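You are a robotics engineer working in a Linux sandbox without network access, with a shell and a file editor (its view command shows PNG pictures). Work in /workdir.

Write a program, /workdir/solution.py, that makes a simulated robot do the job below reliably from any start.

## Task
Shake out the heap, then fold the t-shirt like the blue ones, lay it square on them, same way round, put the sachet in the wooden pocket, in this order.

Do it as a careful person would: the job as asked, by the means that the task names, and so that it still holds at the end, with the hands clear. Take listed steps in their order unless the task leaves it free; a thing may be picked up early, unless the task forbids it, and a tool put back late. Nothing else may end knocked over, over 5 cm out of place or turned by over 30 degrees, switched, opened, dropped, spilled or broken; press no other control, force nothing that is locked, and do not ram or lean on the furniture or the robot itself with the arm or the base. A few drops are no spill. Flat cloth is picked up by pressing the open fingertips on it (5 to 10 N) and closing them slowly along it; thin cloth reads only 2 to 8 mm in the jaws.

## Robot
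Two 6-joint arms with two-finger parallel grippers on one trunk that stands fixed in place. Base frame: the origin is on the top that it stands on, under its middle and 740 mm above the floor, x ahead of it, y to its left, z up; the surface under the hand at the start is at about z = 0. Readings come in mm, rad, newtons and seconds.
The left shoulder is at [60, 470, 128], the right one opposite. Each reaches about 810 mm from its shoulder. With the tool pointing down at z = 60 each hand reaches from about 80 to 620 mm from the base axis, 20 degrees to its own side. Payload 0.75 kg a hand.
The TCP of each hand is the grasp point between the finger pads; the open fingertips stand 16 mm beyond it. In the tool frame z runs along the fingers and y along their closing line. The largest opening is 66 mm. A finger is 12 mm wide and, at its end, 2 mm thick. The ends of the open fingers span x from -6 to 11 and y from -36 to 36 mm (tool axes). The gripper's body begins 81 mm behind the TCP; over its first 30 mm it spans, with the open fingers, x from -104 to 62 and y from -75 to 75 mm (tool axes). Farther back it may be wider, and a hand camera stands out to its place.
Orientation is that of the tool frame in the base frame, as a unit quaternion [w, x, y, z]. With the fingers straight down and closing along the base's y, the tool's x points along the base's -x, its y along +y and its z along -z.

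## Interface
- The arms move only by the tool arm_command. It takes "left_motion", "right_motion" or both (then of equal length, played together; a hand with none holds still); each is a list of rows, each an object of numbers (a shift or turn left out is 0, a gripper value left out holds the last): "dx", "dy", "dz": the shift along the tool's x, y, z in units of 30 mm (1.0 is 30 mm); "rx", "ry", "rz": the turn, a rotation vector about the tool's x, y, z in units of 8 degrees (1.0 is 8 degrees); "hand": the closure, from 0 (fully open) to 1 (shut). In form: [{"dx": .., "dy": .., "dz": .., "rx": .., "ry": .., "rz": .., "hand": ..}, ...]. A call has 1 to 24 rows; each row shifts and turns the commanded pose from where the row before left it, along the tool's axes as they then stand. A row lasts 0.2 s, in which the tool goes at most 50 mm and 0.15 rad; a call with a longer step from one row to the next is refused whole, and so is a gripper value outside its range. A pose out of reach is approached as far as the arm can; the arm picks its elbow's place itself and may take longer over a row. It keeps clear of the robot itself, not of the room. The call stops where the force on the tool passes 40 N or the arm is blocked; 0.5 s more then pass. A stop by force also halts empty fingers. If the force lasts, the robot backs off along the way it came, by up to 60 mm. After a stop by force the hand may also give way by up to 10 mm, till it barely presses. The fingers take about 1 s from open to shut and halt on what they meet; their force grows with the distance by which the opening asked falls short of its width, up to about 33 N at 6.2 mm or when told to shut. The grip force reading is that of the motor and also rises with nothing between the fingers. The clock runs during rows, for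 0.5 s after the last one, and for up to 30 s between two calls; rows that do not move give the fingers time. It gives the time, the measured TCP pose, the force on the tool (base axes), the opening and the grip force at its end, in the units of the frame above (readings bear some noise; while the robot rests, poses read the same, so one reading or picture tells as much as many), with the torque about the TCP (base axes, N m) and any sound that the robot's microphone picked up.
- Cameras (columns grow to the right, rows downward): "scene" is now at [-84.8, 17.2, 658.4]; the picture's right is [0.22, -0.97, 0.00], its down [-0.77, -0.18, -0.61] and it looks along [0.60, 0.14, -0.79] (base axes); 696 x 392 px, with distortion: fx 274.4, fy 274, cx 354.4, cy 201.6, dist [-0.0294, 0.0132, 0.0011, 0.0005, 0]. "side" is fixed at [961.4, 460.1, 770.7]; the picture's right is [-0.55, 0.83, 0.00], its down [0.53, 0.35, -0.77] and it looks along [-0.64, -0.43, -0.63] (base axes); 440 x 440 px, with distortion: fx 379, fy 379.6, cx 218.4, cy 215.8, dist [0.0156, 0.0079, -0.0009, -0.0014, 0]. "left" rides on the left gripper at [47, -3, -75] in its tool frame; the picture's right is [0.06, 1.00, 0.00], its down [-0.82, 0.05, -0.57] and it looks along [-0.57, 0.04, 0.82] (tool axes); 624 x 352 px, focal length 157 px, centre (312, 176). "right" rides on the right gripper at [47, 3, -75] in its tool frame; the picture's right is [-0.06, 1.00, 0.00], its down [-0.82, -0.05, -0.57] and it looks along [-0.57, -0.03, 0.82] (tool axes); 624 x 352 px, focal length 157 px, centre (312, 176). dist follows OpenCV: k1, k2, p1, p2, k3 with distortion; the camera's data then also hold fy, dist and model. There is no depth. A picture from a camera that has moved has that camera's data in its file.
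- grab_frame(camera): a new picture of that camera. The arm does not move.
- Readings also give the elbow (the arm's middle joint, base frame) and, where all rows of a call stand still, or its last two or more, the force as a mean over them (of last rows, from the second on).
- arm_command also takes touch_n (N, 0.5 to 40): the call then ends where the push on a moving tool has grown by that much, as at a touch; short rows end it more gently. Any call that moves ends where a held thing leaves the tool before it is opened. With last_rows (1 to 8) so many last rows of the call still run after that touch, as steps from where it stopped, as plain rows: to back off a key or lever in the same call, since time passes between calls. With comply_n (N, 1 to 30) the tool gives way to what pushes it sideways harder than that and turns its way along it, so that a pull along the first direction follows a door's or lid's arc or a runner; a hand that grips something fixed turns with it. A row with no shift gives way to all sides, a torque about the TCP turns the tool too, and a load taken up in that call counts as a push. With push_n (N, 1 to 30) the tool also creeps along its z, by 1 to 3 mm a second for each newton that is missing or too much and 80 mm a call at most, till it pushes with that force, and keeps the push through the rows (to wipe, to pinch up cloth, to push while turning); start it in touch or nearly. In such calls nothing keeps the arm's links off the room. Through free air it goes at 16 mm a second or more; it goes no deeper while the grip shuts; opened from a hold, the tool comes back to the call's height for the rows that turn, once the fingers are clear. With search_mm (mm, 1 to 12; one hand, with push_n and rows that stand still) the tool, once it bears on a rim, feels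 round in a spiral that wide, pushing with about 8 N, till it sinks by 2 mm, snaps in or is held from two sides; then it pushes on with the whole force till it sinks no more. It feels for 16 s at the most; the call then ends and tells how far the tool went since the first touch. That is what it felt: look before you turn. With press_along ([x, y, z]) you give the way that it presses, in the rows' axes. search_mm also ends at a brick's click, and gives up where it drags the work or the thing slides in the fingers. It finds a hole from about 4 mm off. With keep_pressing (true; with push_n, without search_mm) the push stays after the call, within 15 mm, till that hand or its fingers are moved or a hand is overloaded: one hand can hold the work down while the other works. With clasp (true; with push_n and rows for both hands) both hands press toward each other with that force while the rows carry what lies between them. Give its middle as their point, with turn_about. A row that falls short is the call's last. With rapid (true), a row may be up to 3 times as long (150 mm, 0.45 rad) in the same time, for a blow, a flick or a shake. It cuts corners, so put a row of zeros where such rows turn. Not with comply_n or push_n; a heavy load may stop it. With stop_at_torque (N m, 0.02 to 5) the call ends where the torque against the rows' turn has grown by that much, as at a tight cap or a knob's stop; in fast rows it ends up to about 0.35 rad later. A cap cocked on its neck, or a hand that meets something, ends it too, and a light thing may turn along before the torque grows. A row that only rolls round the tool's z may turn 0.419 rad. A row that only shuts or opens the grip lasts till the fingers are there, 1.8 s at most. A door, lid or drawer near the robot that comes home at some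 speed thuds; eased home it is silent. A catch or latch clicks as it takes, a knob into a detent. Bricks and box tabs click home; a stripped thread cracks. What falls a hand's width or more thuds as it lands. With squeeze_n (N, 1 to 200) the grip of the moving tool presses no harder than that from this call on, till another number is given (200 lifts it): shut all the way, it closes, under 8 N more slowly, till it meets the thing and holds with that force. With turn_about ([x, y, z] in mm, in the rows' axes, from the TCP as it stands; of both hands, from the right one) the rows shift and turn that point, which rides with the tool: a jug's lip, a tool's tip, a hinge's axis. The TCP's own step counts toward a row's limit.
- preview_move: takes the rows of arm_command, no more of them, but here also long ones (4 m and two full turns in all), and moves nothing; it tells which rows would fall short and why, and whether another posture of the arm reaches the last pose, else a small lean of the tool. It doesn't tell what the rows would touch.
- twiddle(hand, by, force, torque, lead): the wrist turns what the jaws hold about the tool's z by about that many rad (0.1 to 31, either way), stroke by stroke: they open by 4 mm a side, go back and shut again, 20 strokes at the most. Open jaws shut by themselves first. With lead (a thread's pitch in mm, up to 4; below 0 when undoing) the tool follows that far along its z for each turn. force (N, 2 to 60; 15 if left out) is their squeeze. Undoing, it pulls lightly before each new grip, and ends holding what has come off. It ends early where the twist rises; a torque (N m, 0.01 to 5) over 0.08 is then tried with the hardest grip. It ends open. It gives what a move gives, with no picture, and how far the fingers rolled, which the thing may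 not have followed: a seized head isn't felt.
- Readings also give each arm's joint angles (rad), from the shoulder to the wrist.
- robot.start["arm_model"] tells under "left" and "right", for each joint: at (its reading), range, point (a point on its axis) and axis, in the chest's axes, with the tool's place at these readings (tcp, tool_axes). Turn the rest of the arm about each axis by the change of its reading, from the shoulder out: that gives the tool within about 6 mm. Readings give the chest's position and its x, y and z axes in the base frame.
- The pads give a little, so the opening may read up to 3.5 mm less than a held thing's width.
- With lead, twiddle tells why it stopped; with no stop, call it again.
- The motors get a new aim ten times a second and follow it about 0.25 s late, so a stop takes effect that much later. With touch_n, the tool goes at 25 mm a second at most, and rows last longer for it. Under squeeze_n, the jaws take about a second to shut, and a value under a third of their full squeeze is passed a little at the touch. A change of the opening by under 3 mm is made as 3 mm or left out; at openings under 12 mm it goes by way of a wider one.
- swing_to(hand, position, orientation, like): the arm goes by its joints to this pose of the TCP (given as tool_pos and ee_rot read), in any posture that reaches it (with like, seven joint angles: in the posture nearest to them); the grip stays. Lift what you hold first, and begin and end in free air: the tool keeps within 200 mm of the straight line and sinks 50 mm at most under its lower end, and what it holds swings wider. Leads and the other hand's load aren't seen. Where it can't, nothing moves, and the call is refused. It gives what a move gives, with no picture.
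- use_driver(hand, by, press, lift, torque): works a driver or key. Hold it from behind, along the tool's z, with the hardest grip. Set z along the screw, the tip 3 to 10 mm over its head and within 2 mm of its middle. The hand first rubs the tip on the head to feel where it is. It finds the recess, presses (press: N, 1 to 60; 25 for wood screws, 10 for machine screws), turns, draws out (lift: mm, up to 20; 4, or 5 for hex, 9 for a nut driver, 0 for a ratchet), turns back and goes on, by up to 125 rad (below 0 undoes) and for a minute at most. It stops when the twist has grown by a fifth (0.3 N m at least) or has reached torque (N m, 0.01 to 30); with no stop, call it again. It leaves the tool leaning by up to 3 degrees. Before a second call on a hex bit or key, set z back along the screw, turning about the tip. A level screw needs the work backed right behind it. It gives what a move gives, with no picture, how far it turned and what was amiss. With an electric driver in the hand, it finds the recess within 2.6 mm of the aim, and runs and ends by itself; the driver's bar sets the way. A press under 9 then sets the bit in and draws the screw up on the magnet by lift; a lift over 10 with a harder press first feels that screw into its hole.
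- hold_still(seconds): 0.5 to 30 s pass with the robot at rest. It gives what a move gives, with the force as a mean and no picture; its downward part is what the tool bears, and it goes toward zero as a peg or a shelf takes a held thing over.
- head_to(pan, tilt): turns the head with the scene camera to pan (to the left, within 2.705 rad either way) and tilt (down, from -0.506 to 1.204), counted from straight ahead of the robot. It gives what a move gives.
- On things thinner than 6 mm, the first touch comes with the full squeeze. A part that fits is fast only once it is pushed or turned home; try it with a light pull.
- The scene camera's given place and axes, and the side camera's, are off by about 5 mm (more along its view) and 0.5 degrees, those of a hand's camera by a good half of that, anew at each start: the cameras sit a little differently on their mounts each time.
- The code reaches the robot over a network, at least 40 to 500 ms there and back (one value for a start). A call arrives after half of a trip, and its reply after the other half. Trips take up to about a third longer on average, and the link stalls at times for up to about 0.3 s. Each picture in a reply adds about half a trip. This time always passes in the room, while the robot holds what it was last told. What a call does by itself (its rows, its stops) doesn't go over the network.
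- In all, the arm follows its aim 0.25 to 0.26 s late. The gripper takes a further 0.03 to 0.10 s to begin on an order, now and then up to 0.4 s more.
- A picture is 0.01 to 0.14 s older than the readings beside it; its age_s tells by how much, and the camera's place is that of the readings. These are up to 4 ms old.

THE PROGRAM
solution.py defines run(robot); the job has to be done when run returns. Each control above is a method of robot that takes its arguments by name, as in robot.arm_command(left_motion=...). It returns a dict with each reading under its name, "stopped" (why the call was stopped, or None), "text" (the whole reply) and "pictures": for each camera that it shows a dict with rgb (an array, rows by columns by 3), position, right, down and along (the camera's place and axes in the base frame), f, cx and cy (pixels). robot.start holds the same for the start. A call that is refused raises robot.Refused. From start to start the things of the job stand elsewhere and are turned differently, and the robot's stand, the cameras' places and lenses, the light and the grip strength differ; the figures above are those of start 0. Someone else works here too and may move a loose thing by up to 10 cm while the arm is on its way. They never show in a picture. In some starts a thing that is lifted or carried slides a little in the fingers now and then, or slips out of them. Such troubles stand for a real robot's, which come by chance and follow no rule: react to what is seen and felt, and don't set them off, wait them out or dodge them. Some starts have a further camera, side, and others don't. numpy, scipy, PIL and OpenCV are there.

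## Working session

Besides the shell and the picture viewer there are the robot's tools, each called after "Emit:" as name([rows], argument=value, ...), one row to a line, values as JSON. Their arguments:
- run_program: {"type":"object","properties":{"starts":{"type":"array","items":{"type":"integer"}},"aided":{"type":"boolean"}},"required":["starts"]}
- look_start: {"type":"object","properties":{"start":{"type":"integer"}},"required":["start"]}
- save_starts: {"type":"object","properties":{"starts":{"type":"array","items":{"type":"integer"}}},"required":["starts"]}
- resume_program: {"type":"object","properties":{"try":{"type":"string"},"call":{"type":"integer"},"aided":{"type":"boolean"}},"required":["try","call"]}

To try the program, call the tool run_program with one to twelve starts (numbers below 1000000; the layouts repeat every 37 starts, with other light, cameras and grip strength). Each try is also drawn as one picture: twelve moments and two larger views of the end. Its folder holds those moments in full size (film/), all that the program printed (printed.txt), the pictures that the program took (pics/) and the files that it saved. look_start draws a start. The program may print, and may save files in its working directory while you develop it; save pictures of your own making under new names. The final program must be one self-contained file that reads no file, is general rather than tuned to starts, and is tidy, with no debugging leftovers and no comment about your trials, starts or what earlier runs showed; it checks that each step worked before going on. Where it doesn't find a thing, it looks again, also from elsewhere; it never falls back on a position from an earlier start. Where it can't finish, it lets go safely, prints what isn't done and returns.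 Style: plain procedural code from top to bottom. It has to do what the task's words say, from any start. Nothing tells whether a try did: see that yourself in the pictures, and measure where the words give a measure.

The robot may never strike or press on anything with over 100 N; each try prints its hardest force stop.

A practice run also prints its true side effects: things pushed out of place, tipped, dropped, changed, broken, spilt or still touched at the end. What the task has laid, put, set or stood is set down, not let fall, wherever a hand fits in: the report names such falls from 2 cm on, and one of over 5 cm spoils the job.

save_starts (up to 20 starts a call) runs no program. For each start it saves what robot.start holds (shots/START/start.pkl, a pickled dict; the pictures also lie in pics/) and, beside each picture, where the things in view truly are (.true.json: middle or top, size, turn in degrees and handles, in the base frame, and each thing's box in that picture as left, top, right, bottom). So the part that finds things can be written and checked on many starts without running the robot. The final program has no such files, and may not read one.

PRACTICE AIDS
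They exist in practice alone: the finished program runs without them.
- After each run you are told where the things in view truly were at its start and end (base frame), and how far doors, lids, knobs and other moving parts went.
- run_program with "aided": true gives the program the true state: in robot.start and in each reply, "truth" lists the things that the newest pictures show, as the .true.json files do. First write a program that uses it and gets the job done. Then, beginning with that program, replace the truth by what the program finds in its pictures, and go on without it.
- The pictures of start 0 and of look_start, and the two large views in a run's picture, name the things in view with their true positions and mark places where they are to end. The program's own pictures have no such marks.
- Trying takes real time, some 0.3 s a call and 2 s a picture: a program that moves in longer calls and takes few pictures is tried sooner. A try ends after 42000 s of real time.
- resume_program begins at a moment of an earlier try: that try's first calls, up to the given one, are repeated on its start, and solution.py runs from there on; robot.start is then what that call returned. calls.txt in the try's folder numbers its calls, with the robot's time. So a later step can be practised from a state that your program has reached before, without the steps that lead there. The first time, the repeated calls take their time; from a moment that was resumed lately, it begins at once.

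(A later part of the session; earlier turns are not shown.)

```bash
cd /workdir; sed -n 360,720p src/c_steps.py; cat src/z_dev.py src/z_var.py build.sh
```

```text
    note('strip', np.round(frame, 1), collar, [(u, *(round(reach_at(half_outline(shirt, frame, h), u)) for h in HANDS)) for u in range(20, 400, 40)])  #dev
    for _ in range(2):
        try:
            fold_hem(shirt, frame)
        except RuntimeError:
            mishap()  #dev
            put_back()
        shirt = look_at_shirt()
        folds = [ends_at(shirt, frame, v, 10)[0] for v in (-50, 50)]
        note('packet', np.round(folds), collar)  #dev
        if all(abs(collar - fold - PILE[0]) < 35 for fold in folds):
            return shirt, frame, np.mean(folds), collar
        insist(max(folds) > 70 and 'the t-shirt is folded askew')
    raise RuntimeError('the hem does not stay on the shoulders')


# Moving the board

def work_place(board, shirt, frame):
    """A free place for the board at which both hands reach the pile."""
    off_shirt, on_table = clearance(shirt), -clearance(S['table'])
    rim = np.array([p for k in np.linspace(-1, 1, 8) for s in (-1, 1) for p in ((k, s), (s, k))])
    rim = rim * BOARD / 2 + (BOARD_MIDDLE, 0)
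    spots = np.array([(x, y) for x in range(120, 330, 10) for y in range(100, 460, 10)], float)
    left_hand = place([(365, 175), (335, 160)], frame)

    def lack(distances, least):
        return np.maximum(least - distances.min(1), 0)

    best = (np.inf,)
    for turn in range(-50, 11, 5):
        turned = vec(0, 0, turn)
        edge = spots[:, None] + place(rim, turned)
        grips = spots[:, None] + place(vec((-100, 75), (-100, -75), (130, -75)) + (PILE_MIDDLE, 0), turned)
        off_pile = (np.abs(to_frame(left_hand - spots[:, None], turned) - (PILE_MIDDLE, 0)) - PILE / 2).max(-1)
        cost = 6 * (lack(sample(off_shirt, edge), 24) + lack(sample(on_table, edge), -10)
                    + lack(distance('left', edge), 135) + lack(norm(edge, axis=-1), 80))
        cost += 3 * (lack(off_pile, 32) + lack(distance('left', grips[:, :1]), 235))
        cost += np.maximum(distance('right', grips[:, 1:]) - (660, 700), 0).sum(1)
        cost += 0.04 * norm(spots - board[:2], axis=1) + 0.3 * abs(turn - board[2]) + 0.4 * abs(turn + 10)
        if cost.min() < best[0]:
            best = cost.min(), vec(*spots[cost.argmin()], turn)
    log('   work place', best)  #dev
    return best[1]


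def is_at(board, goal, within):
    return norm(board[:2] - goal[:2]) < within and abs(board[2] - goal[2]) < 0.4 * within


def slide_board(board, goal, within, looked_again):
    """Take the board by the side wall of its pocket and slide it to goal."""
    wall = (-4, -61)
    p = place(wall, board) + scene_error()
    R = leaning('left', [on_level(p, 10)], board[2])
    go({'left': [way('left', p, 150, R, closure(50), FAST), way('left', p, 52, R)]})
    seen = match_board(hand_picture('left'), board, -1)
    log('   board', np.round(board, 1), 'by hand', seen if seen is None else np.round(seen, 1))  #dev
    insist(seen is None and not looked_again and 'the board is not where it was seen')
    seen = board + on_level(scene_error(), 0) if seen is None else seen
    off = np.clip(lag('left'), -8, 8)
    p = place(wall, seen) - 0.6 * off[:2]
    R = leaning('left', [on_level(p, 10)], seen[2])
    go({'left': [point(p, 36, R), point(p, 14 - off[2], R, None, 15)]})
    S['squeeze'] = 40
    set_fingers(['left'], 1., 5)
    show('wall', ['left'])  #dev
    insist(not 3 < opening('left') < 13 and 'the fingers have missed the pocket')
    shift, z, target = aim('left')[:2] - place(wall, board), aim('left')[2] + 6, goal
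    for _ in range(3):
        stations = np.linspace(S['board'], target, 5)[1:]
        go({'left': [way('left', place(wall, at) + shift, z, rotation((0, 0, np.radians(at[2] - board[2]))) @ R)
                     for at in stations]}, 18, 0.05)
        S['board'] = target
        found = find_board(picture('scene'), goal)
        log('   at', found, 'goal', goal)  #dev
        if found is None or is_at(found, goal, 0.6 * within):
            break
        target = target + np.clip(goal - found, (-25, -25, -12), (25, 25, 12))


def bring_board(goal, within):
    for attempt in range(5):
        board = look_at_board()
        note('board', np.round(board, 1), 'goal', np.round(goal, 1))  #dev
        if is_at(board, goal, within):
            return board
        insist(attempt == 4 and 'the board does not go to its place')
        with suppress(RuntimeError):
            slide_board(board, goal, within, attempt > 0)
        S['squeeze'] = 200
        let_go(['left'], max(26, opening('left')))


# Turning the folded shirt over onto the pile

def corner_grip(hand, frame, u, v, bite, gap, yaw, tilt, pitch):
    """A slanting grip across a corner of the folded shirt, with the inner fingertip at u, v."""
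    out = along(frame[2] + yaw * SIDE[hand])
    return edge_grip(hand, spot(frame, hand, u, v) + bite * out, out, bite, gap, tilt, pitch, 0.5)


def find_corner(hand, frame, collar, half):
    """Where this hand's camera sees the shoulder end and the side of the folded shirt."""
    c = colours(hand_picture(hand), 3.)

    def shift(points, out, span):
        found = [edge_along(c, spot(frame, hand, u, v), out, span) for u, v in points]
        log('   corner', hand, found)  #dev
        found = [d for d in found if d is not None]
        insist(not found and 'the folded t-shirt is not where it was seen')
        return np.clip(np.median(found), -22, 22)

    v = half + shift([(collar - du, half) for du in (44, 54, 64, 74)], outward(frame, hand), 32)
    return vec(collar - 32 + shift([(collar - 22, v - dv) for dv in (14, 20, 26)], along(frame[2]), 38), v)


def shoulder_hangs(hand):
    """Whether cloth has stayed behind, on the far side of the lifted fingers."""
    cam = hand_picture(hand)
    yellow = solid_part(sort_colours(cam, cam['rgb'][60:134])['yellow'], 4)
    log('   beyond', hand, (SIDE[hand] * (np.flatnonzero(yellow.any(0)) - cam['cx'])).max(initial=0), 'w', opening(hand))  #dev
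    return (SIDE[hand] * (np.flatnonzero(yellow.any(0)) - cam['cx'])).max(initial=0) > 44


def hanging(hand, frame):
    return facing(frame[2] - 90 * SIDE[hand], 38)


def lift_corners(shirt, frame, collar):
    """Grip all layers at both shoulders and lift a little. Gives the frame between the grips and half their span."""
    half = {hand: np.clip(reach_at(half_outline(shirt, frame, hand), collar - 85), 85, 102) for hand in HANDS}
    frame, todo = frame + on_level(scene_error(), 0), HANDS
    for deeper, gap, steeper, least in ((0, 8, 0, 3), (4, 11, -7, 3), (7, 12, 4, 0.7), (4, 14, -12, 0.7)):
        hover({hand: corner_grip(hand, frame, collar - 54, half[hand] - 28, 35, 8, 25, 26, 24) for hand in todo}, 64)
        grips, bite = {}, CORNER_BITE + deeper
        for hand in todo:
            u, v = find_corner(hand, frame, collar, half[hand]) - (CORNER_INSET, bite * along(CORNER_YAW)[1])
            grips[hand] = corner_grip(hand, frame, u, v, bite, gap, CORNER_YAW, 6, CORNER_PITCH + steeper)
        go({hand: [point(grip['middle'], 52, grip['R'], closure(grip['span']))] for hand, grip in grips.items()})
        press_and_shut(grips, 5.)
        peek('side', *todo)  #dev
        todo = [hand for hand in todo if opening(hand) < least]
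        if not todo:
            low = dict(S['aim'])
            middle = vec(*(aim('left') + aim('right'))[:2] / 2, frame[2])
            span = norm(aim('left') - aim('right')) / 2 + 10

            def lifted(hand, back, z, share):
                return way(hand, spot(middle, hand, -back, span), z, blend(low[hand][1], hanging(hand, frame), share))

            play(route({hand: [lifted(hand, 5, 40, 0.1), lifted(hand, 22, 100, 0.5)] for hand in HANDS}, 30))
            peek('side')  #dev
            todo = [hand for hand in HANDS if shoulder_hangs(hand) or not holds(hand)]
            if not todo:
                return middle, span
            go({hand: [lifted(hand, 0, 40, 0.1), lifted(hand, -4, 10, 0)] for hand in HANDS}, 25)
        log('   SCOOP AGAIN', todo)  #dev
        let_go(todo, 30, {hand: 20 * along(frame[2] + CORNER_YAW * SIDE[hand]) for hand in todo}, stay_near=True)
    raise RuntimeError('the fingers do not get all layers of the folded t-shirt')


def lay_on_pile(middle, span, hang, collar, pile):
    """Lift the folded shirt till it hangs, set its fold on the pile's far end and lay the shoulders toward the robot.

    The fold is hang mm below the fingers, and the collar ends collar mm beyond them.
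    """
    carry({hand: [way(hand, spot(middle, hand, -back, span), z, hanging(hand, middle))
                  for back, z in ((70, hang - 15), (110, PILE_TOP + hang + 45))] for hand in HANDS}, 35)
    peek('side', 'scene')  #dev
    end = (collar - hang) / 2
    fold = end + hang
    log('   hang', round(hang), 'collar', round(collar), 'span', round(span), 'pile', np.round(pile, 1))  #dev

    def follow(*stations):
        ways = {}
        for hand, tilt, last_tilt in (('left', 30, 8), ('right', 42, 20)):
            upright, off = facing(pile[2] - 90 * SIDE[hand], tilt), np.clip(lag(hand), -20, 20) * (1, 1, 0.85)
            last = tipped(facing(pile[2] - (90 + LAY_YAW) * SIDE[hand], last_tilt), pile[2] - LAY_YAW * SIDE[hand],
                          LAY_PITCH)
            ways[hand] = [way(hand, spot(pile, hand, u, span) - off[:2], PILE_TOP + z - off[2],
                              blend(upright, last, share), None, pace) for u, z, share, pace in stations]
        carry(ways)
        log('   lag', {h: np.round(lag(h)) for h in HANDS})  #dev

    def arc(angle, slack):
        up, back = (hang - slack) * along(angle)
        return fold - back, 6 + up, (angle - 15) / 70, 26

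    follow((fold + 14, hang + 50, 0, 35), (fold + 14, hang + 30, 0, 12))
    peek('side', 'scene')  #dev
    follow((fold + 10, hang - 12, 0, 15), arc(15, 14))
    follow(arc(35, 12), arc(52, 10))
    follow(arc(70, 7), (end + 8, 34, 1, 20))
    peek('side', 'scene')  #dev
    follow((end, LAY_HEIGHT, 1, 10))
    show('set')  #dev
    peek('side', 'left', 'right')  #dev
    let_go(HANDS, 34, {hand: 32 * along(pile[2] + (180 - LAY_YAW) * SIDE[hand]) for hand in HANDS})


def lies_square(pile):
    """Whether the shirt's four edges are those of the pile."""
    shirt = search('t-shirt', lambda cam: find_shirt(cam, PILE_TOP + 14))[1]
    sides = [side_line(half_outline(shirt, pile, hand), -60, 85) @ (1, u) for hand in HANDS for u in (-60, 85)]
    off = np.r_[np.abs(ends_at(shirt, pile, 0, 70)) - PILE[0] / 2, np.array(sides) - PILE[1] / 2]
    note('on pile: near far left left right right', np.round(off))  #dev
    peek('side')  #dev
    return np.abs(off).max() < 25


def fold_onto_pile():
    """Gives whether the shirt has come to lie square on the pile."""
    shirt, frame = shake_out()
    shirt = fold_in_sides(shirt, frame)
    shirt, frame, fold, collar = fold_in_half(shirt, frame)
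    S['home'] = look_at_board()
    board = bring_board(work_place(S['home'], shirt, frame), 22)
    pile = search('pile', lambda cam: find_pile(cam, board))[1]
    middle, span = lift_corners(look_at_shirt(), frame, collar)
    gripped = to_frame(middle[:2] - scene_error(), frame)[0]
    log('   scene error', np.round(scene_error(), 1))  #dev
    lay_on_pile(middle, span, gripped - fold, collar - gripped, pile + on_level(scene_error(), 0))
    return lies_square(pile)


def return_board():
    if S['home'] is not None:
        bring_board(S['home'], 14)
        S['home'] = None


# The sachet

def take_sachet(hand, sachet, level):
    """Grip the sachet across its width. Gives how high the fingertips are over what it lies on."""
    head = max(sachet[2] + vec(-180, 0, 180), key=lambda a: along(a) @ along(0.6 * bearing(hand, sachet)))
    p = sachet[:2] + 22 * along(head)
    R = leaning(hand, [on_level(p, 0), on_level(p, 60)], head)
    go({hand: [way(hand, p, 150, R, 0., FAST), way(hand, p, level + 62, R)]})
    seen = find_sachet(hand_picture(hand), around(sachet, 140))
    log('   sachet', np.round(sachet), 'by hand', seen if seen is None else np.round(seen))  #dev
    insist(seen is None and 'the sachet is not where it was seen')
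    R = leaning(hand, [on_level(seen, 0), on_level(seen, 60)], head + (seen[2] - head + 90) % 180 - 90)
    go({hand: [point(seen, level + 34, R)]})
    off = np.clip(lag(hand), -9, 9)
    go({hand: [point(seen[:2] - off[:2], level + 7 - off[2], R)]}, 16)
    S['squeeze'] = 9
    set_fingers([hand], 1., 2)
    show('sachet', [hand])  #dev
    insist(not 15 < opening(hand) < 50 and 'the fingers have missed the sachet')
    return measured(hand)[0][2] - level


def set_down(hand, p, R, z):
    """Lower the held sachet till the fingertips are at z, and let go."""
    carry({hand: [way(hand, p, z + 12, R)]}, 14)
    play(route({hand: [way(hand, p, z - lag(hand)[2] - 2, R)]}, 7))
    show('set down', [hand])  #dev
    set_fingers([hand], closure(opening(hand) + 12), 3)
    go({hand: [raised(hand, aim(hand)[2] + 35, 20), raised(hand, 160, FAST), parked(hand)]})


def hand_across(height):
    """Carry the sachet low over the table to where the left hand reaches it."""
    z, middle = aim('right')[2] + 16, vec(265, 15)
    carry({'right': [raised('right', z, 15), way('right', middle, z, facing(0))]}, 36)
    set_down('right', middle, facing(0), height)


def put_in_pocket(board, height):
    """Carry the sachet in from the side, just over the rim, and lower it where the hand's camera sees the pocket."""
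    R, z = leaning('left', [on_level(board, 10)], board[2] - 90), height + 41

    def beside(v, level, pace=None):
        return way('left', place((-5, v), board), level, R, None, pace)

    carry({'left': [raised('left', z - 20, 15), beside(-230, z - 8), beside(-165, z)]}, 36)
    high = z - np.clip(lag('left')[2], -12, 0)
    carry({'left': [beside(-140, high, 15), beside(40, high)]}, 36)
    seen = match_board(hand_picture('left'), board, 1)
    log('   pocket', np.round(board, 1), 'by hand', seen if seen is None else np.round(seen, 1))  #dev
    seen = board + on_level(scene_error(), 0) if seen is None else seen
    R = leaning('left', [on_level(seen, 10)], seen[2] - 90)
    carry({'left': [way('left', seen, z - 4, R)]}, 20)
    set_down('left', seen[:2] - np.clip(lag('left')[:2], -8, 8), R, POCKET_FLOOR + height)


def stow_sachet():
    for moves_left in range(7, -1, -1):
        board = look_at_board()
        sachet = search('sachet', lambda cam: find_sachet(cam, grown(S['table'], 10)))[1]
        u, v = to_frame(sachet, board)
        note('sachet', np.round(sachet), 'in pocket frame', round(u), round(v))  #dev
        if abs(u) < 34 and abs(v) < 70:
            return
        insist(not moves_left and 'the sachet does not get into the pocket')
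        hand = 'left' if distance('left', sachet) < 570 else 'right'
        height = 0
        try:
            height = take_sachet(hand, sachet, BOARD_TOP if -45 < u < 60 and abs(v) < BOARD[1] / 2 else 0)
            if hand == 'left':
                put_in_pocket(board, height)
            else:
                hand_across(height)
        except RuntimeError:
            mishap()  #dev
            if holds(hand):
                play(route({hand: [way(hand, aim(hand), height + 2, S['aim'][hand][1])]}, 7))
            let_go([hand], FULL_OPENING)


# The job

def run(robot):
    S.update(robot=robot, reading=robot.start, view=None, board=None, home=None, squeeze=200, pinched={},
             told=dict.fromkeys(HANDS, 200), closed=dict.fromkeys(HANDS, 0.),
             offset={hand: vec(0, 0) for hand in HANDS}, offsets={hand: [] for hand in HANDS})
    S['aim'] = {hand: measured(hand) for hand in HANDS}
    todo = ['fold the t-shirt and lay it on the pile', 'put the sachet in the pocket']
    try:
        park(HANDS)
        S['table'] = search('table', find_table)[1]
        look_at_board()
        for tries_left in (1, 0):
            try:
                if not fold_onto_pile():
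                    print('Not done: the t-shirt is on the pile, but its edges are not square with it.')
                break
            except RuntimeError as trouble:
                mishap()  #dev
                put_down()
                return_board()
                insist(not tries_left and trouble)
        todo[0] = 'slide the board back to its place'
        return_board()
        del todo[0]
        stow_sachet()
    except (RuntimeError, robot.Refused) as trouble:
        mishap()  #dev
        S['aim'] = {hand: measured(hand) for hand in HANDS}
        put_down()
        print(f'Not done: {"; ".join(todo)}. Reason: {trouble}.')


# ---- development harness
import traceback
def log(*a):
    with open('log.txt','a') as f: print(*a,file=f)
def truth(name):
    for t in S.get('truth') or []:
        if t['name']==name: return t
def note(*a):
    t=truth('yellow t-shirt'); log('==',S['reading']['time_s'],*a)
    if t: log('      truth',{k:v for k,v in t.items() if k not in('name','box')})
    if a[0] in('board','sachet') or 'pile' in a[0]: log('      ',[{k:v for k,v in t.items() if k in('centre','top','yaw','tilt')} for t in S.get('truth') or [] if t['name'] in('wooden pocket','folded blue t-shirt','sachet')])
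def show(tag,hands=HANDS):
    r=S['reading']; s=f"[{tag}] t={r['time_s']}"
    for h in hands: s+=f"\n    {h[0]} tip={np.round(measured(h)[0],1)} err={np.round(lag(h),1)} F={r[h+'_force']} w={r[h+'_gripper_width']} g={r[h+'_grip_force']}"
    log(s)
def mishap(): log('   MISHAP',traceback.format_exc().strip().splitlines()[-1]); show('mishap')
def picture(camera):
    r=S['robot'].grab_frame(camera=camera)
    if camera=='scene' and 'truth' in r: S['truth']=r['truth']
    return r['pictures'][camera]
def peek(*cams):
    for c in cams:
        try: picture(c)
        except Exception: pass
    t=truth('yellow t-shirt')
    if 'scene' in cams and t: log('      truth',{k:v for k,v in t.items() if k not in('name','box')})
import contextlib
@contextlib.contextmanager
def suppress(e):
    try: yield
    except e: mishap()
class TimeUp(Exception): pass
_play=play
def play(paths):
    if S['reading']['time_s']>S.get('cap',CAP): raise TimeUp
    return _play(paths)
_run=run
def run(robot):
    S['truth']=robot.start.get('truth'); t=truth('linen board')
    if t:
        L=min(LAY,key=lambda s:np.hypot(LAY[s][0]-t['centre'][0],LAY[s][1]-t['centre'][1])); globals().update(VAR.get(L,{})); log('layout',L,VAR.get(L))
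    try: _run(robot); log('end',S['reading']['time_s'])
    except Exception: log(traceback.format_exc())
LAY={0: [430.0, 389.0], 1: [390.0, 378.0], 2: [362.0, 382.0], 3: [398.0, 306.0], 4: [390.0, 335.0], 5: [521.0, 327.0], 6: [340.0, 332.0], 7: [446.0, 345.0], 8: [475.0, 417.0], 9: [381.0, 461.0], 10: [445.0, 367.0], 11: [350.0, 351.0], 12: [352.0, 303.0], 13: [479.0, 438.0], 14: [393.0, 304.0], 15: [398.0, 337.0], 16: [359.0, 315.0], 17: [386.0, 348.0], 18: [506.0, 386.0], 19: [415.0, 345.0], 20: [465.0, 420.0], 21: [333.0, 342.0], 22: [432.0, 388.0], 23: [361.0, 385.0], 24: [339.0, 331.0], 25: [391.0, 446.0], 26: [469.0, 281.0], 27: [503.0, 453.0], 28: [487.0, 424.0], 29: [444.0, 427.0], 30: [627.0, 325.0], 31: [400.0, 372.0], 32: [416.0, 384.0], 33: [345.0, 322.0], 34: [356.0, 302.0], 35: [359.0, 483.0], 36: [378.0, 336.0]}
CAP=265
A=dict(CORNER_PITCH=17.); B=dict(CORNER_YAW=70.,CORNER_INSET=38.)
VAR={25:A,17:A,34:A,28:B,20:B,36:B}
#!/bin/bash
# build.sh dev|final [extra files]
cd /workdir/src
if [ "$1" = final ]; then cat a_head.py b_vision.py c_steps.py | grep -v '  #dev$' > /workdir/solution.py
else shift; cat a_head.py b_vision.py c_steps.py z_dev.py z_var.py "$@" > /workdir/solution.py; fi
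python3 -m py_compile /workdir/solution.py && wc -l /workdir/solution.py && date
```

```bash
cd /workdir; ls runs | tail -40; cat dev/fin.py | head -40; python3 dev/fin.py runs/018_* runs/019_*; nproc
```

```text
012_start17
012_start20
012_start21
012_start27
012_start30
012_start4
012_start5
012_start6
013_start17
013_start20
013_start21
013_start27
013_start32
013_start4
013_start5
013_start6
014_start17
014_start20
014_start21
014_start27
014_start32
014_start4
014_start5
014_start6
015_start20
016_start20
017_start20
018_start13
018_start18
018_start25
018_start26
018_start28
018_start3
018_start34
018_start36
018_start46
018_start54
018_start57
018_start64
019_start36
"""fin.py runs.. : last scene picture about the pile, as top view on z=70, with side crop"""
import sys,glob,re; sys.path.insert(0,'/workdir/dev')
from tv import *
ims=[]
for r in sys.argv[1:]:
    f=sorted(glob.glob(r+'/pics/*_scene.png'))[-1]; c=load(f)
    t=json.load(open(f"/workdir/shots/{int(r.rstrip('/').split('start')[-1])%37}/pics/000_scene.true.json"))['things']
    p=[x for x in t if x['name']=='linen board'][0]['centre']
    im=top(c,65,(p[0]-140,p[0]+230),(p[1]-185,p[1]+185),370/400)[:400,:400,::-1].copy()
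    cv2.putText(im,r.split('/')[-1],(4,16),0,0.55,(0,0,255),2); ims.append(im)
while len(ims)%4: ims.append(ims[0]*0)
cv2.imwrite('/workdir/view/m.png',np.vstack([np.hstack(ims[i:i+4]) for i in range(0,len(ims),4)]))
2
```

View /workdir/view/m.png

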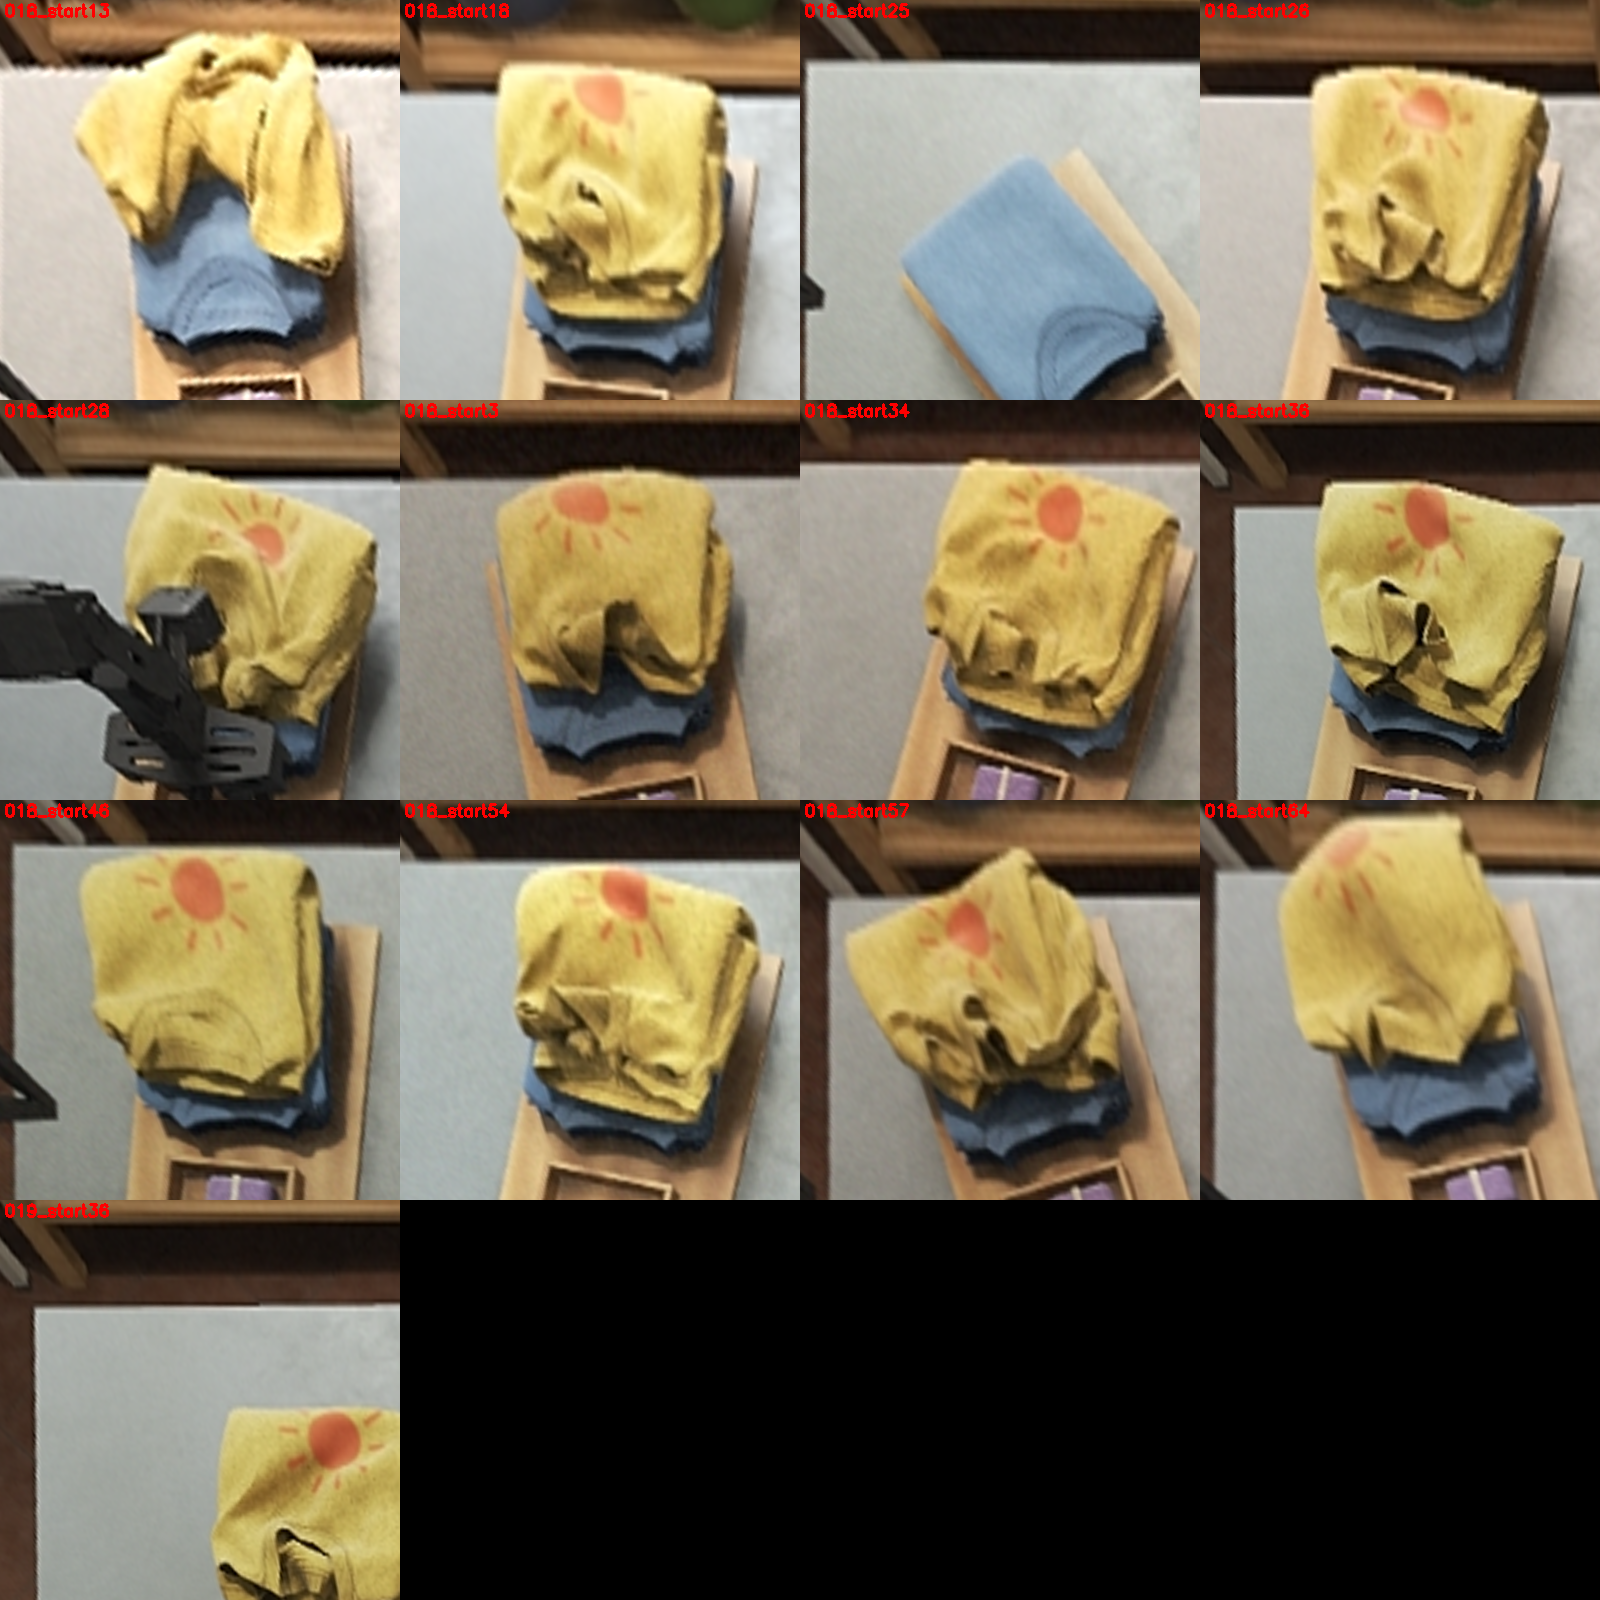

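```bash
cd /workdir; cp -r src src_C; grep -n -A22 "work place" runs/018_start25/log.txt | cut -c1-220 | head -30; echo ...; grep -n -B2 -A60 "out of reach" runs/018_start25/log.txt | cut -c1-260 | head -110; cat src/x_exp.py
```

```text
118:   work place (np.float64(189.39293853977637), array([120., 210.,  10.]))
119-== 172.0 board [266.7 443.2   1.6] goal [120. 210.  10.]
120-      truth {'centre': [402.0, 7.0, 16.0], 'corners': [[306.0, 106.0, 14.0], [334.0, -88.0, 14.0], [528.0, -57.0, 2.0], [497.0, 105.0, 3.0]], 'top_z': 54.0, 'own_corners': [[480.0, -6.0, 6.0], [475.0, 35.0, 6.0], [41
121-       [{'centre': [410.0, -287.0, 11.0], 'yaw': -138.0, 'tilt': 0}, {'top': [262.0, 443.0, 8.0], 'yaw': 91.0}, {'centre': [440.0, 445.0, 39.0], 'yaw': 92.0, 'tilt': 0}, {'centre': [436.0, 448.0, 18.0], 'yaw': 91.0, 
122-   board [266.7 443.2   1.6] by hand [256.2 438.7   4.6]
123-[wall] t=179.4
124-    l tip=[257.5 375.8  12.2] err=[-0.6 -2.5  1.6] F=[1.1, 0.0, 3.2] w=5.6 g=33.1
125-   at [120.59252779 208.99107985   9.72984471] goal [120. 210.  10.]
126-== 186.7 board [121.3 209.4  10.9] goal [120. 210.  10.]
127-      truth {'centre': [402.0, 7.0, 16.0], 'corners': [[306.0, 106.0, 14.0], [334.0, -88.0, 14.0], [528.0, -57.0, 2.0], [497.0, 105.0, 3.0]], 'top_z': 54.0, 'own_corners': [[480.0, -6.0, 6.0], [475.0, 35.0, 6.0], [41
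128-       [{'centre': [410.0, -287.0, 11.0], 'yaw': -138.0, 'tilt': 0}, {'top': [117.0, 207.0, 8.0], 'yaw': 101.0}, {'centre': [289.0, 241.0, 39.0], 'yaw': 103.0, 'tilt': 0}, {'centre': [285.0, 239.0, 18.0], 'yaw': 101.
129-   corner left [np.float64(-25.0), np.float64(-9.0), np.float64(-8.0), np.float64(-12.0)]
130-   corner left [np.float64(-15.0), np.float64(-12.0), np.float64(-9.0)]
131-   corner right [np.float64(-15.0), np.float64(-18.0), np.float64(-24.0), np.float64(-24.0)]
132-   corner right [np.float64(8.0), None, None]
133-   lag {'left': array([0.7, 1.3, 1.4]), 'right': array([ 0. , -1.5, -0.9])} F {'left': np.float64(3.2), 'right': np.float64(1.9)}
134-[down] t=194.8
135-    l tip=[475.2  83.4  12.6] err=[ 0.6 -3.8 13.3] F=[1.5, -2.0, 17.6] w=45.5 g=0.0
136-    r tip=[504.8 -28.7  14.5] err=[ 2.4  3.9 13.5] F=[3.2, 1.3, 15.5] w=45.9 g=0.0
137-[pinch] t=196.9
138-    l tip=[465.6  69.   10.8] err=[ 5.7  5.6 13.2] F=[-2.4, 7.1, 12.0] w=7.3 g=24.3
139-    r tip=[490.6 -12.8   9.6] err=[ 5.9 -2.6 10.4] F=[0.0, -4.2, 9.2] w=5.6 g=21.5
140-   beyond left 25.0 w 6.9
...
145-   unreachable? right [426. 215. 280.] None
146-   unreachable? right [426. 215. 260.] None
147:   STOPPED 204.3 None ['right hand out of reach, approached as far as the arm can: row 3 (row 3: the arm is stretched; short by 3.0 mm and 0.0 rad)']
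148:   MISHAP RuntimeError: right hand out of reach, approached as far as the arm can: row 3 (row 3: the arm is stretched; short by 3.0 mm and 0.0 rad)
149-[mishap] t=204.3
150-    l tip=[378.9 158.  254.6] err=[0. 0. 0.] F=[3.4, -4.3, 1.5] w=6.9 g=23.0
151-    r tip=[389.2  61.  261.6] err=[0. 0. 0.] F=[-2.7, -2.7, -1.5] w=5.0 g=20.9
152:   STOPPED 211.9 None ["right hand out of reach, approached as far as the arm can: row 1 (row 1: the arm can't take that pose from this posture; short by 0.0 mm and 0.07 rad)"]
153-== 214.1 board [121.3 209.3  11.2] goal [266.8 443.2   1.7]
154-      truth {'centre': [229.0, -60.0, 21.0], 'corners': [[157.0, -147.0, 22.0], [300.0, -174.0, 5.0], [303.0, 45.0, 14.0], [166.0, 30.0, 24.0]], 'top_z': 67.0, 'own_corners': [[189.0, -89.0, 26.0], [188.0, -30.0, 21.0], [242.0, -21.0, 25.0], [256.0, -183.0
155-       [{'centre': [410.0, -287.0, 11.0], 'yaw': -138.0, 'tilt': 0}, {'top': [117.0, 207.0, 8.0], 'yaw': 101.0}, {'centre': [289.0, 241.0, 39.0], 'yaw': 103.0, 'tilt': 0}, {'centre': [285.0, 239.0, 18.0], 'yaw': 101.0, 'tilt': 0}]
156-   board [121.3 209.3  11.2] by hand [110.8 207.8  14.2]
157-[wall] t=220.4
158-    l tip=[122.1 147.2  11.6] err=[ 0.7 -0.7 -0.1] F=[0.6, -0.5, 9.6] w=5.6 g=33.1
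159-   STOPPED 222.7 stopped in row 8 (left hand): the force on the tool passed its limit at 46 N (the readings are from after the stop); the commanded pose is now the measured one []
160-   MISHAP RuntimeError: stopped in row 8 (left hand): the force on the tool passed its limit at 46 N (the readings are from after the stop); the commanded pose is now the measured one
161-[mishap] t=222.7
162-    l tip=[185.8 214.2  31.5] err=[0. 0. 0.] F=[-1.8, 0.0, -5.1] w=7.6 g=32.5
163-    r tip=[ 200.7 -433.1  254.3] err=[  0.7 -13.1 -10.7] F=[-0.8, -0.8, 0.3] w=34.0 g=0.1
164-== 225.7 board [174.5 271.7  20. ] goal [266.8 443.2   1.7]
165-      truth {'centre': [229.0, -60.0, 21.0], 'corners': [[157.0, -147.0, 22.0], [300.0, -174.0, 5.0], [303.0, 45.0, 14.0], [166.0, 30.0, 24.0]], 'top_z': 67.0, 'own_corners': [[189.0, -89.0, 26.0], [188.0, -30.0, 21.0], [242.0, -21.0, 25.0], [256.0, -183.0
166-       [{'centre': [410.0, -287.0, 11.0], 'yaw': -138.0, 'tilt': 0}, {'top': [171.0, 269.0, 8.0], 'yaw': 109.0}, {'centre': [335.0, 331.0, 39.0], 'yaw': 111.0, 'tilt': 0}, {'centre': [332.0, 334.0, 18.0], 'yaw': 110.0, 'tilt': 0}]
167-   board [174.5 271.7  20. ] by hand [164.  268.7  23. ]
168-[wall] t=231.7
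169-    l tip=[184.8 209.9  11. ] err=[-1.  -2.8  2.4] F=[-0.1, 0.0, 5.8] w=5.6 g=32.7
170-   STOPPED 233.4 stopped in row 6 (left hand): the force on the tool passed its limit at 40 N (the readings are from after the stop); the commanded pose is now the measured one []
171-   MISHAP RuntimeError: stopped in row 6 (left hand): the force on the tool passed its limit at 40 N (the readings are from after the stop); the commanded pose is now the measured one
172-[mishap] t=233.4
173-    l tip=[223.  238.8  26.6] err=[0. 0. 0.] F=[1.0, 0.2, -4.2] w=9.2 g=32.5
174-    r tip=[ 200.7 -433.2  254.2] err=[  0.7 -13.2 -10.8] F=[-0.1, 1.0, 0.4] w=34.0 g=0.1
175-== 236.0 board [197.7 292.9  33. ] goal [266.8 443.2   1.7]
176-      truth {'centre': [229.0, -60.0, 21.0], 'corners': [[157.0, -147.0, 22.0], [300.0, -174.0, 5.0], [303.0, 45.0, 14.0], [166.0, 30.0, 24.0]], 'top_z': 67.0, 'own_corners': [[189.0, -89.0, 26.0], [188.0, -30.0, 21.0], [242.0, -21.0, 25.0], [256.0, -183.0
177-       [{'centre': [410.0, -287.0, 11.0], 'yaw': -138.0, 'tilt': 0}, {'top': [195.0, 291.0, 8.0], 'yaw': 123.0}, {'centre': [339.0, 391.0, 39.0], 'yaw': 125.0, 'tilt': 0}, {'centre': [337.0, 396.0, 18.0], 'yaw': 124.0, 'tilt': 0}]
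178-   board [197.7 292.9  33. ] by hand [188.7 288.4  36. ]
179-[wall] t=243.0
180-    l tip=[221.3 236.7  10. ] err=[ 0.4 -2.3  1. ] F=[-2.1, 1.8, 7.4] w=5.6 g=32.7
181-   STOPPED 244.9 stopped in row 7 (left hand): the force on the tool passed its limit at 44 N (the readings are from after the stop); the commanded pose is now the measured one []
182-   MISHAP RuntimeError: stopped in row 7 (left hand): the force on the tool passed its limit at 44 N (the readings are from after the stop); the commanded pose is now the measured one
183-[mishap] t=244.9
184-    l tip=[249.2 267.2  27.6] err=[0. 0. 0.] F=[0.8, -1.5, -3.5] w=10.6 g=32.4
185-    r tip=[ 200.8 -433.2  254.2] err=[  0.8 -13.2 -10.8] F=[0.5, -0.2, 0.2] w=34.0 g=0.0
186-== 247.6 board [210.1 312.4  43.2] goal [266.8 443.2   1.7]
187-      truth {'centre': [229.0, -60.0, 21.0], 'corners': [[157.0, -147.0, 22.0], [300.0, -174.0, 5.0], [303.0, 45.0, 14.0], [166.0, 30.0, 24.0]], 'top_z': 67.0, 'own_corners': [[189.0, -89.0, 26.0], [188.0, -30.0, 21.0], [242.0, -21.0, 25.0], [256.0, -183.0
188-       [{'centre': [410.0, -287.0, 11.0], 'yaw': -138.0, 'tilt': 0}, {'top': [208.0, 310.0, 8.0], 'yaw': 134.0}, {'centre': [331.0, 435.0, 39.0], 'yaw': 136.0, 'tilt': 0}, {'centre': [330.0, 439.0, 18.0], 'yaw': 134.0, 'tilt': 0}]
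189-   board [210.1 312.4  43.2] by hand None
190-[wall] t=254.5
191-    l tip=[245.8 263.6  12.8] err=[ 0.5 -1.6  1.2] F=[-0.6, 1.1, 4.8] w=6.6 g=32.1
192-   STOPPED 256.7 stopped in row 8 (left hand): the force on the tool passed its limit at 40 N (the readings are from after the stop); the commanded pose is now the measured one []
193-   MISHAP RuntimeError: stopped in row 8 (left hand): the force on the tool passed its limit at 40 N (the readings are from after the stop); the commanded pose is now the measured one
194-[mishap] t=256.7
195-    l tip=[265.5 278.9  28.9] err=[0. 0. 0.] F=[2.2, -4.9, -3.4] w=8.2 g=32.2
196-    r tip=[ 200.8 -433.3  254.2] err=[  0.8 -13.3 -10.8] F=[1.2, -0.7, 0.2] w=34.0 g=0.1
197-== 259.3 board [233.6 328.7  36.1] goal [266.8 443.2   1.7]
198-      truth {'centre': [229.0, -60.0, 21.0], 'corners': [[157.0, -147.0, 22.0], [300.0, -174.0, 5.0], [303.0, 45.0, 14.0], [166.0, 30.0, 24.0]], 'top_z': 67.0, 'own_corners': [[189.0, -89.0, 26.0], [188.0, -30.0, 21.0], [242.0, -21.0, 25.0], [256.0, -183.0
199-       [{'centre': [410.0, -287.0, 11.0], 'yaw': -138.0, 'tilt': 0}, {'top': [231.0, 326.0, 8.0], 'yaw': 126.0}, {'centre': [369.0, 436.0, 39.0], 'yaw': 128.0, 'tilt': 0}, {'centre': [367.0, 441.0, 18.0], 'yaw': 127.0, 'tilt': 0}]
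200-   MISHAP RuntimeError: the board does not go to its place
201-[mishap] t=259.3
202-    l tip=[205.8 416.6 260.6] err=[ 5.8 -3.4 -4.4] F=[0.4, 0.2, -2.9] w=25.7 g=0.1
203-    r tip=[ 200.8 -433.3  254.2] err=[  0.8 -13.3 -10.8] F=[-0.1, 0.7, -0.4] w=34.0 g=0.1
204-end 261.7


# ---- experiment
def tension(frame):
    return (force('right') - force('left'))[:2] @ outward(frame, 'left') / 2
def stretch(frame, least, most, step=5):
    for k in range(0, most, step):
        go({hand: [way(hand, aim(hand)[:2] + step * outward(frame, hand), aim(hand)[2], S['aim'][hand][1])] for hand in HANDS})
        log('   stretch', round(norm(aim('left')-aim('right'))/2), 'measured', round(norm(measured('left')[0]-measured('right')[0])/2,1), 'T', round(tension(frame),1), [opening(h) for h in HANDS])
        if tension(frame) > least: break
    return norm(aim('left') - aim('right')) / 2
def lay_on_pile(middle, span, hang, collar, pile):
    carry({hand: [way(hand, spot(middle, hand, -back, span), z, hanging(hand, middle))
                  for back, z in ((70, hang - 15), (110, PILE_TOP + hang + 45))] for hand in HANDS}, 35)
    peek('side'); log('T',tension(middle))
    span = stretch(middle, X['T'], 35)
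    peek('side','scene')
    end = (collar - hang) / 2 + X.get('du',0)
    fold = end + hang
    log('   hang', round(hang), 'collar', round(collar), 'span', round(span), 'pile', np.round(pile, 1))
    def follow(*stations):
        ways = {}
        out = outward(pile, 'left'); apart = (lag('left') - lag('right'))[:2] @ out / 2
        for hand, tilt, last_tilt in (('left', 30, 8), ('right', 42, 20)):
            upright, off = facing(pile[2] - 90 * SIDE[hand], tilt), np.clip(lag(hand), -20, 20) * (1, 1, 0.85)
            off[:2] -= apart * outward(pile, hand)
            last = tipped(facing(pile[2] - (90 + LAY_YAW) * SIDE[hand], last_tilt), pile[2] - LAY_YAW * SIDE[hand], LAY_PITCH)
            ways[hand] = [way(hand, spot(pile, hand, u, span) - off[:2], PILE_TOP + z - off[2], blend(upright, last, share), None, pace) for u, z, share, pace in stations]
        carry(ways)
        log('   lag', {h: np.round(lag(h)) for h in HANDS}, 'T', round(tension(pile),1))
    def arc(angle, slack):
        up, back = (hang - slack) * along(angle)
        return fold - back, 6 + up, (angle - 15) / 70, 26
    follow((fold + 14, hang + 50, 0, 35), (fold + 14, hang + 30, 0, 12))
    follow((fold + 10, hang - 12, 0, 15), arc(15, 14))
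    follow(arc(35, 12), arc(52, 10))
    follow(arc(70, 7), (end + 8, 40, 1, 20))
    follow((end, LAY_HEIGHT, 1, 10))
    show('set'); peek('side', 'scene')
    if X.get('pull'):
        S['squeeze'] = X['sq']; set_fingers(HANDS, 1., 3); show('light')
        for k in range(X['pull']):
            r=play(route({hand: [way(hand, aim(hand)[:2] + 9 * along(pile[2] + X['dir'] * SIDE[hand]), aim(hand)[2], S['aim'][hand][1])] for hand in HANDS},5)); show('pull'); peek('side')
            if r: break
        S['squeeze'] = 200
    let_go(HANDS, 26, {hand: X['sweep'] * along(pile[2] + (180 - LAY_YAW) * SIDE[hand]) for hand in HANDS})
def _run(robot):
    S.update(robot=robot, reading=robot.start, view=(0,1.0), home=None, squeeze=200, pinched={}, told=dict.fromkeys(HANDS, 200), closed=dict.fromkeys(HANDS, closure(24)),
             offset={hand: vec(1, .5) for hand in HANDS}, offsets={hand: [vec(1,.5)] for hand in HANDS}, board=vec(139.2,225.7,-3.7))
    S['aim'] = {hand: parked(hand)[:2] for hand in HANDS}
    S['table'] = (GRID[...,0]<640)&(np.abs(GRID[...,1])<600)
    globals().update(X.get('set',{}))
    frame, fold, collar, pile = vec(132.4,-55.3,1.5), 205.5, 425.3, vec(315.7,212.2,-3.7)
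    middle, span = lift_corners(look_at_shirt(), frame, collar)
    gripped = to_frame(middle[:2] - scene_error(), frame)[0]
    lay_on_pile(middle, span, gripped - fold, collar - gripped, pile + on_level(scene_error(), 0))
    lies_square(pile)
VAR={}
X=dict(T=7,pull=3,sq=4,dir=105,sweep=14,du=-4,set=dict(CORNER_YAW=70.,CORNER_INSET=38.,LAY_PITCH=30.,LAY_HEIGHT=24.))
```

```bash
cd /workdir; cat dev/sheet.py; ls runs/018_start25/pics | tail -32 | grep png | tr '\n' ' '; tail -50 runs/018_start25/calls.txt | cut -c1-160
```

```text
"""sheet.py run n1 n2 ... : pictures by number; scene as top view, side cropped on the yellow"""
import sys; sys.path.insert(0,'/workdir/dev')
from tv import *
H=int(os.environ.get('H',340)); b=list(map(float,os.environ.get('B','250,620,-220,150').split(',')))
def tile(f):
    c=load(f); im=c['rgb']
    if 'side' in f or ('scene' in f and os.environ.get('RAW')):
        h=cv2.cvtColor(im,cv2.COLOR_RGB2HSV); m=((h[...,0]>20)&(h[...,0]<36)&(h[...,1]>95)&(h[...,2]>50)).astype(np.uint8); m=cv2.morphologyEx(m,cv2.MORPH_OPEN,np.ones((5,5)))
        n,l,st,ce=cv2.connectedComponentsWithStats(m); k=1+st[1:,4].argmax() if n>1 else 0; x,y,w,hh=st[k,:4]; r=int(max(w,hh)*0.62+10); cx,cy=x+w//2,y+hh//2
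        im=cv2.resize(np.pad(im,((r,r),(r,r),(0,0)))[cy:cy+2*r,cx:cx+2*r],(H,H),interpolation=cv2.INTER_CUBIC)
    elif 'scene' in f: im=top(c,float(os.environ.get('Z',5)),(b[0],b[1]),(b[2],b[3]),(b[1]-b[0])/H)[:H]
    else: im=im[:264,90:534]; im=cv2.resize(im,(int(H*444/264),H),interpolation=cv2.INTER_CUBIC)
    im=im[:,:,::-1].copy(); cv2.putText(im,f.split('start')[-1].replace('/pics/',':')[:-4],(4,16),0,0.55,(0,0,255),2); return im
def sheet(fs,out='/workdir/view/m.png',W=1900):
    rows=[[]]
    for f in fs:
        if f is None:
            if rows[-1]: rows.append([])
            continue
        t=tile(f)
        if sum(x.shape[1] for x in rows[-1])+t.shape[1]>W: rows.append([])
        rows[-1].append(t)
    rows=[np.hstack(r) for r in rows if r]; w=max(r.shape[1] for r in rows)
    cv2.imwrite(out,np.vstack([np.pad(r,((0,0),(0,w-r.shape[1]),(0,0))) for r in rows]))
if __name__=='__main__':
    fs=[]
    for a in sys.argv[1:]:
        if a.startswith('runs'): run=a; fs.append(None)
        else: fs+=glob.glob(f'{run}/pics/{int(a):03d}_*.png')
    sheet(fs)
131_left.png 132_right.png 135_side.png 136_left.png 137_right.png 139_side.png 140_scene.png 146_scene.png 148_left.png 154_scene.png 156_left.png 161_scene.png 163_left.png 168_scene.png 170_left.png 175_scene.png 103 190.0 s grab_frame
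104 190.3 s grab_frame
105 191.9 s arm_command
106 193.0 s arm_command
107 194.8 s arm_command
108 196.9 s arm_command
109 197.0 s grab_frame
110 197.2 s grab_frame
111 197.3 s grab_frame
112 199.4 s arm_command
113 199.5 s grab_frame
114 199.7 s grab_frame
115 199.9 s grab_frame
116 202.3 s arm_command
117 202.4 s grab_frame
118 202.6 s grab_frame
119 204.3 s arm_command
120 209.6 s arm_command
121 211.9 s arm_command
122 214.1 s arm_command
123 214.2 s grab_frame
124 216.7 s arm_command
125 216.8 s grab_frame
126 218.3 s arm_command
127 220.4 s arm_command
128 222.7 s arm_command
129 225.7 s arm_command
130 225.8 s grab_frame
131 228.2 s arm_command
132 228.3 s grab_frame
133 229.9 s arm_command
134 231.7 s arm_command
135 233.4 s arm_command
136 236.0 s arm_command
137 236.1 s grab_frame
138 238.6 s arm_command
139 238.7 s grab_frame
140 240.3 s arm_command
141 243.0 s arm_command
142 244.9 s arm_command
143 247.6 s arm_command
144 247.7 s grab_frame
145 250.2 s arm_command
146 250.3 s grab_frame
147 251.8 s arm_command
148 254.5 s arm_command
149 256.7 s arm_command
150 259.3 s arm_command
151 259.4 s grab_frame
152 261.7 s arm_command
```

```bash
cd /workdir; python3 - <<'E'
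import cv2,numpy as np
r='runs/018_start25/pics/'
ims=[cv2.resize(cv2.imread(r+f'{n}_scene.png'),None,fx=1.35,fy=1.35) for n in (146,154,161,175)]
cv2.imwrite('view/m.png',np.vstack([np.hstack(ims[:2]),np.hstack(ims[2:])]))
E
```

```text
(no output)
```

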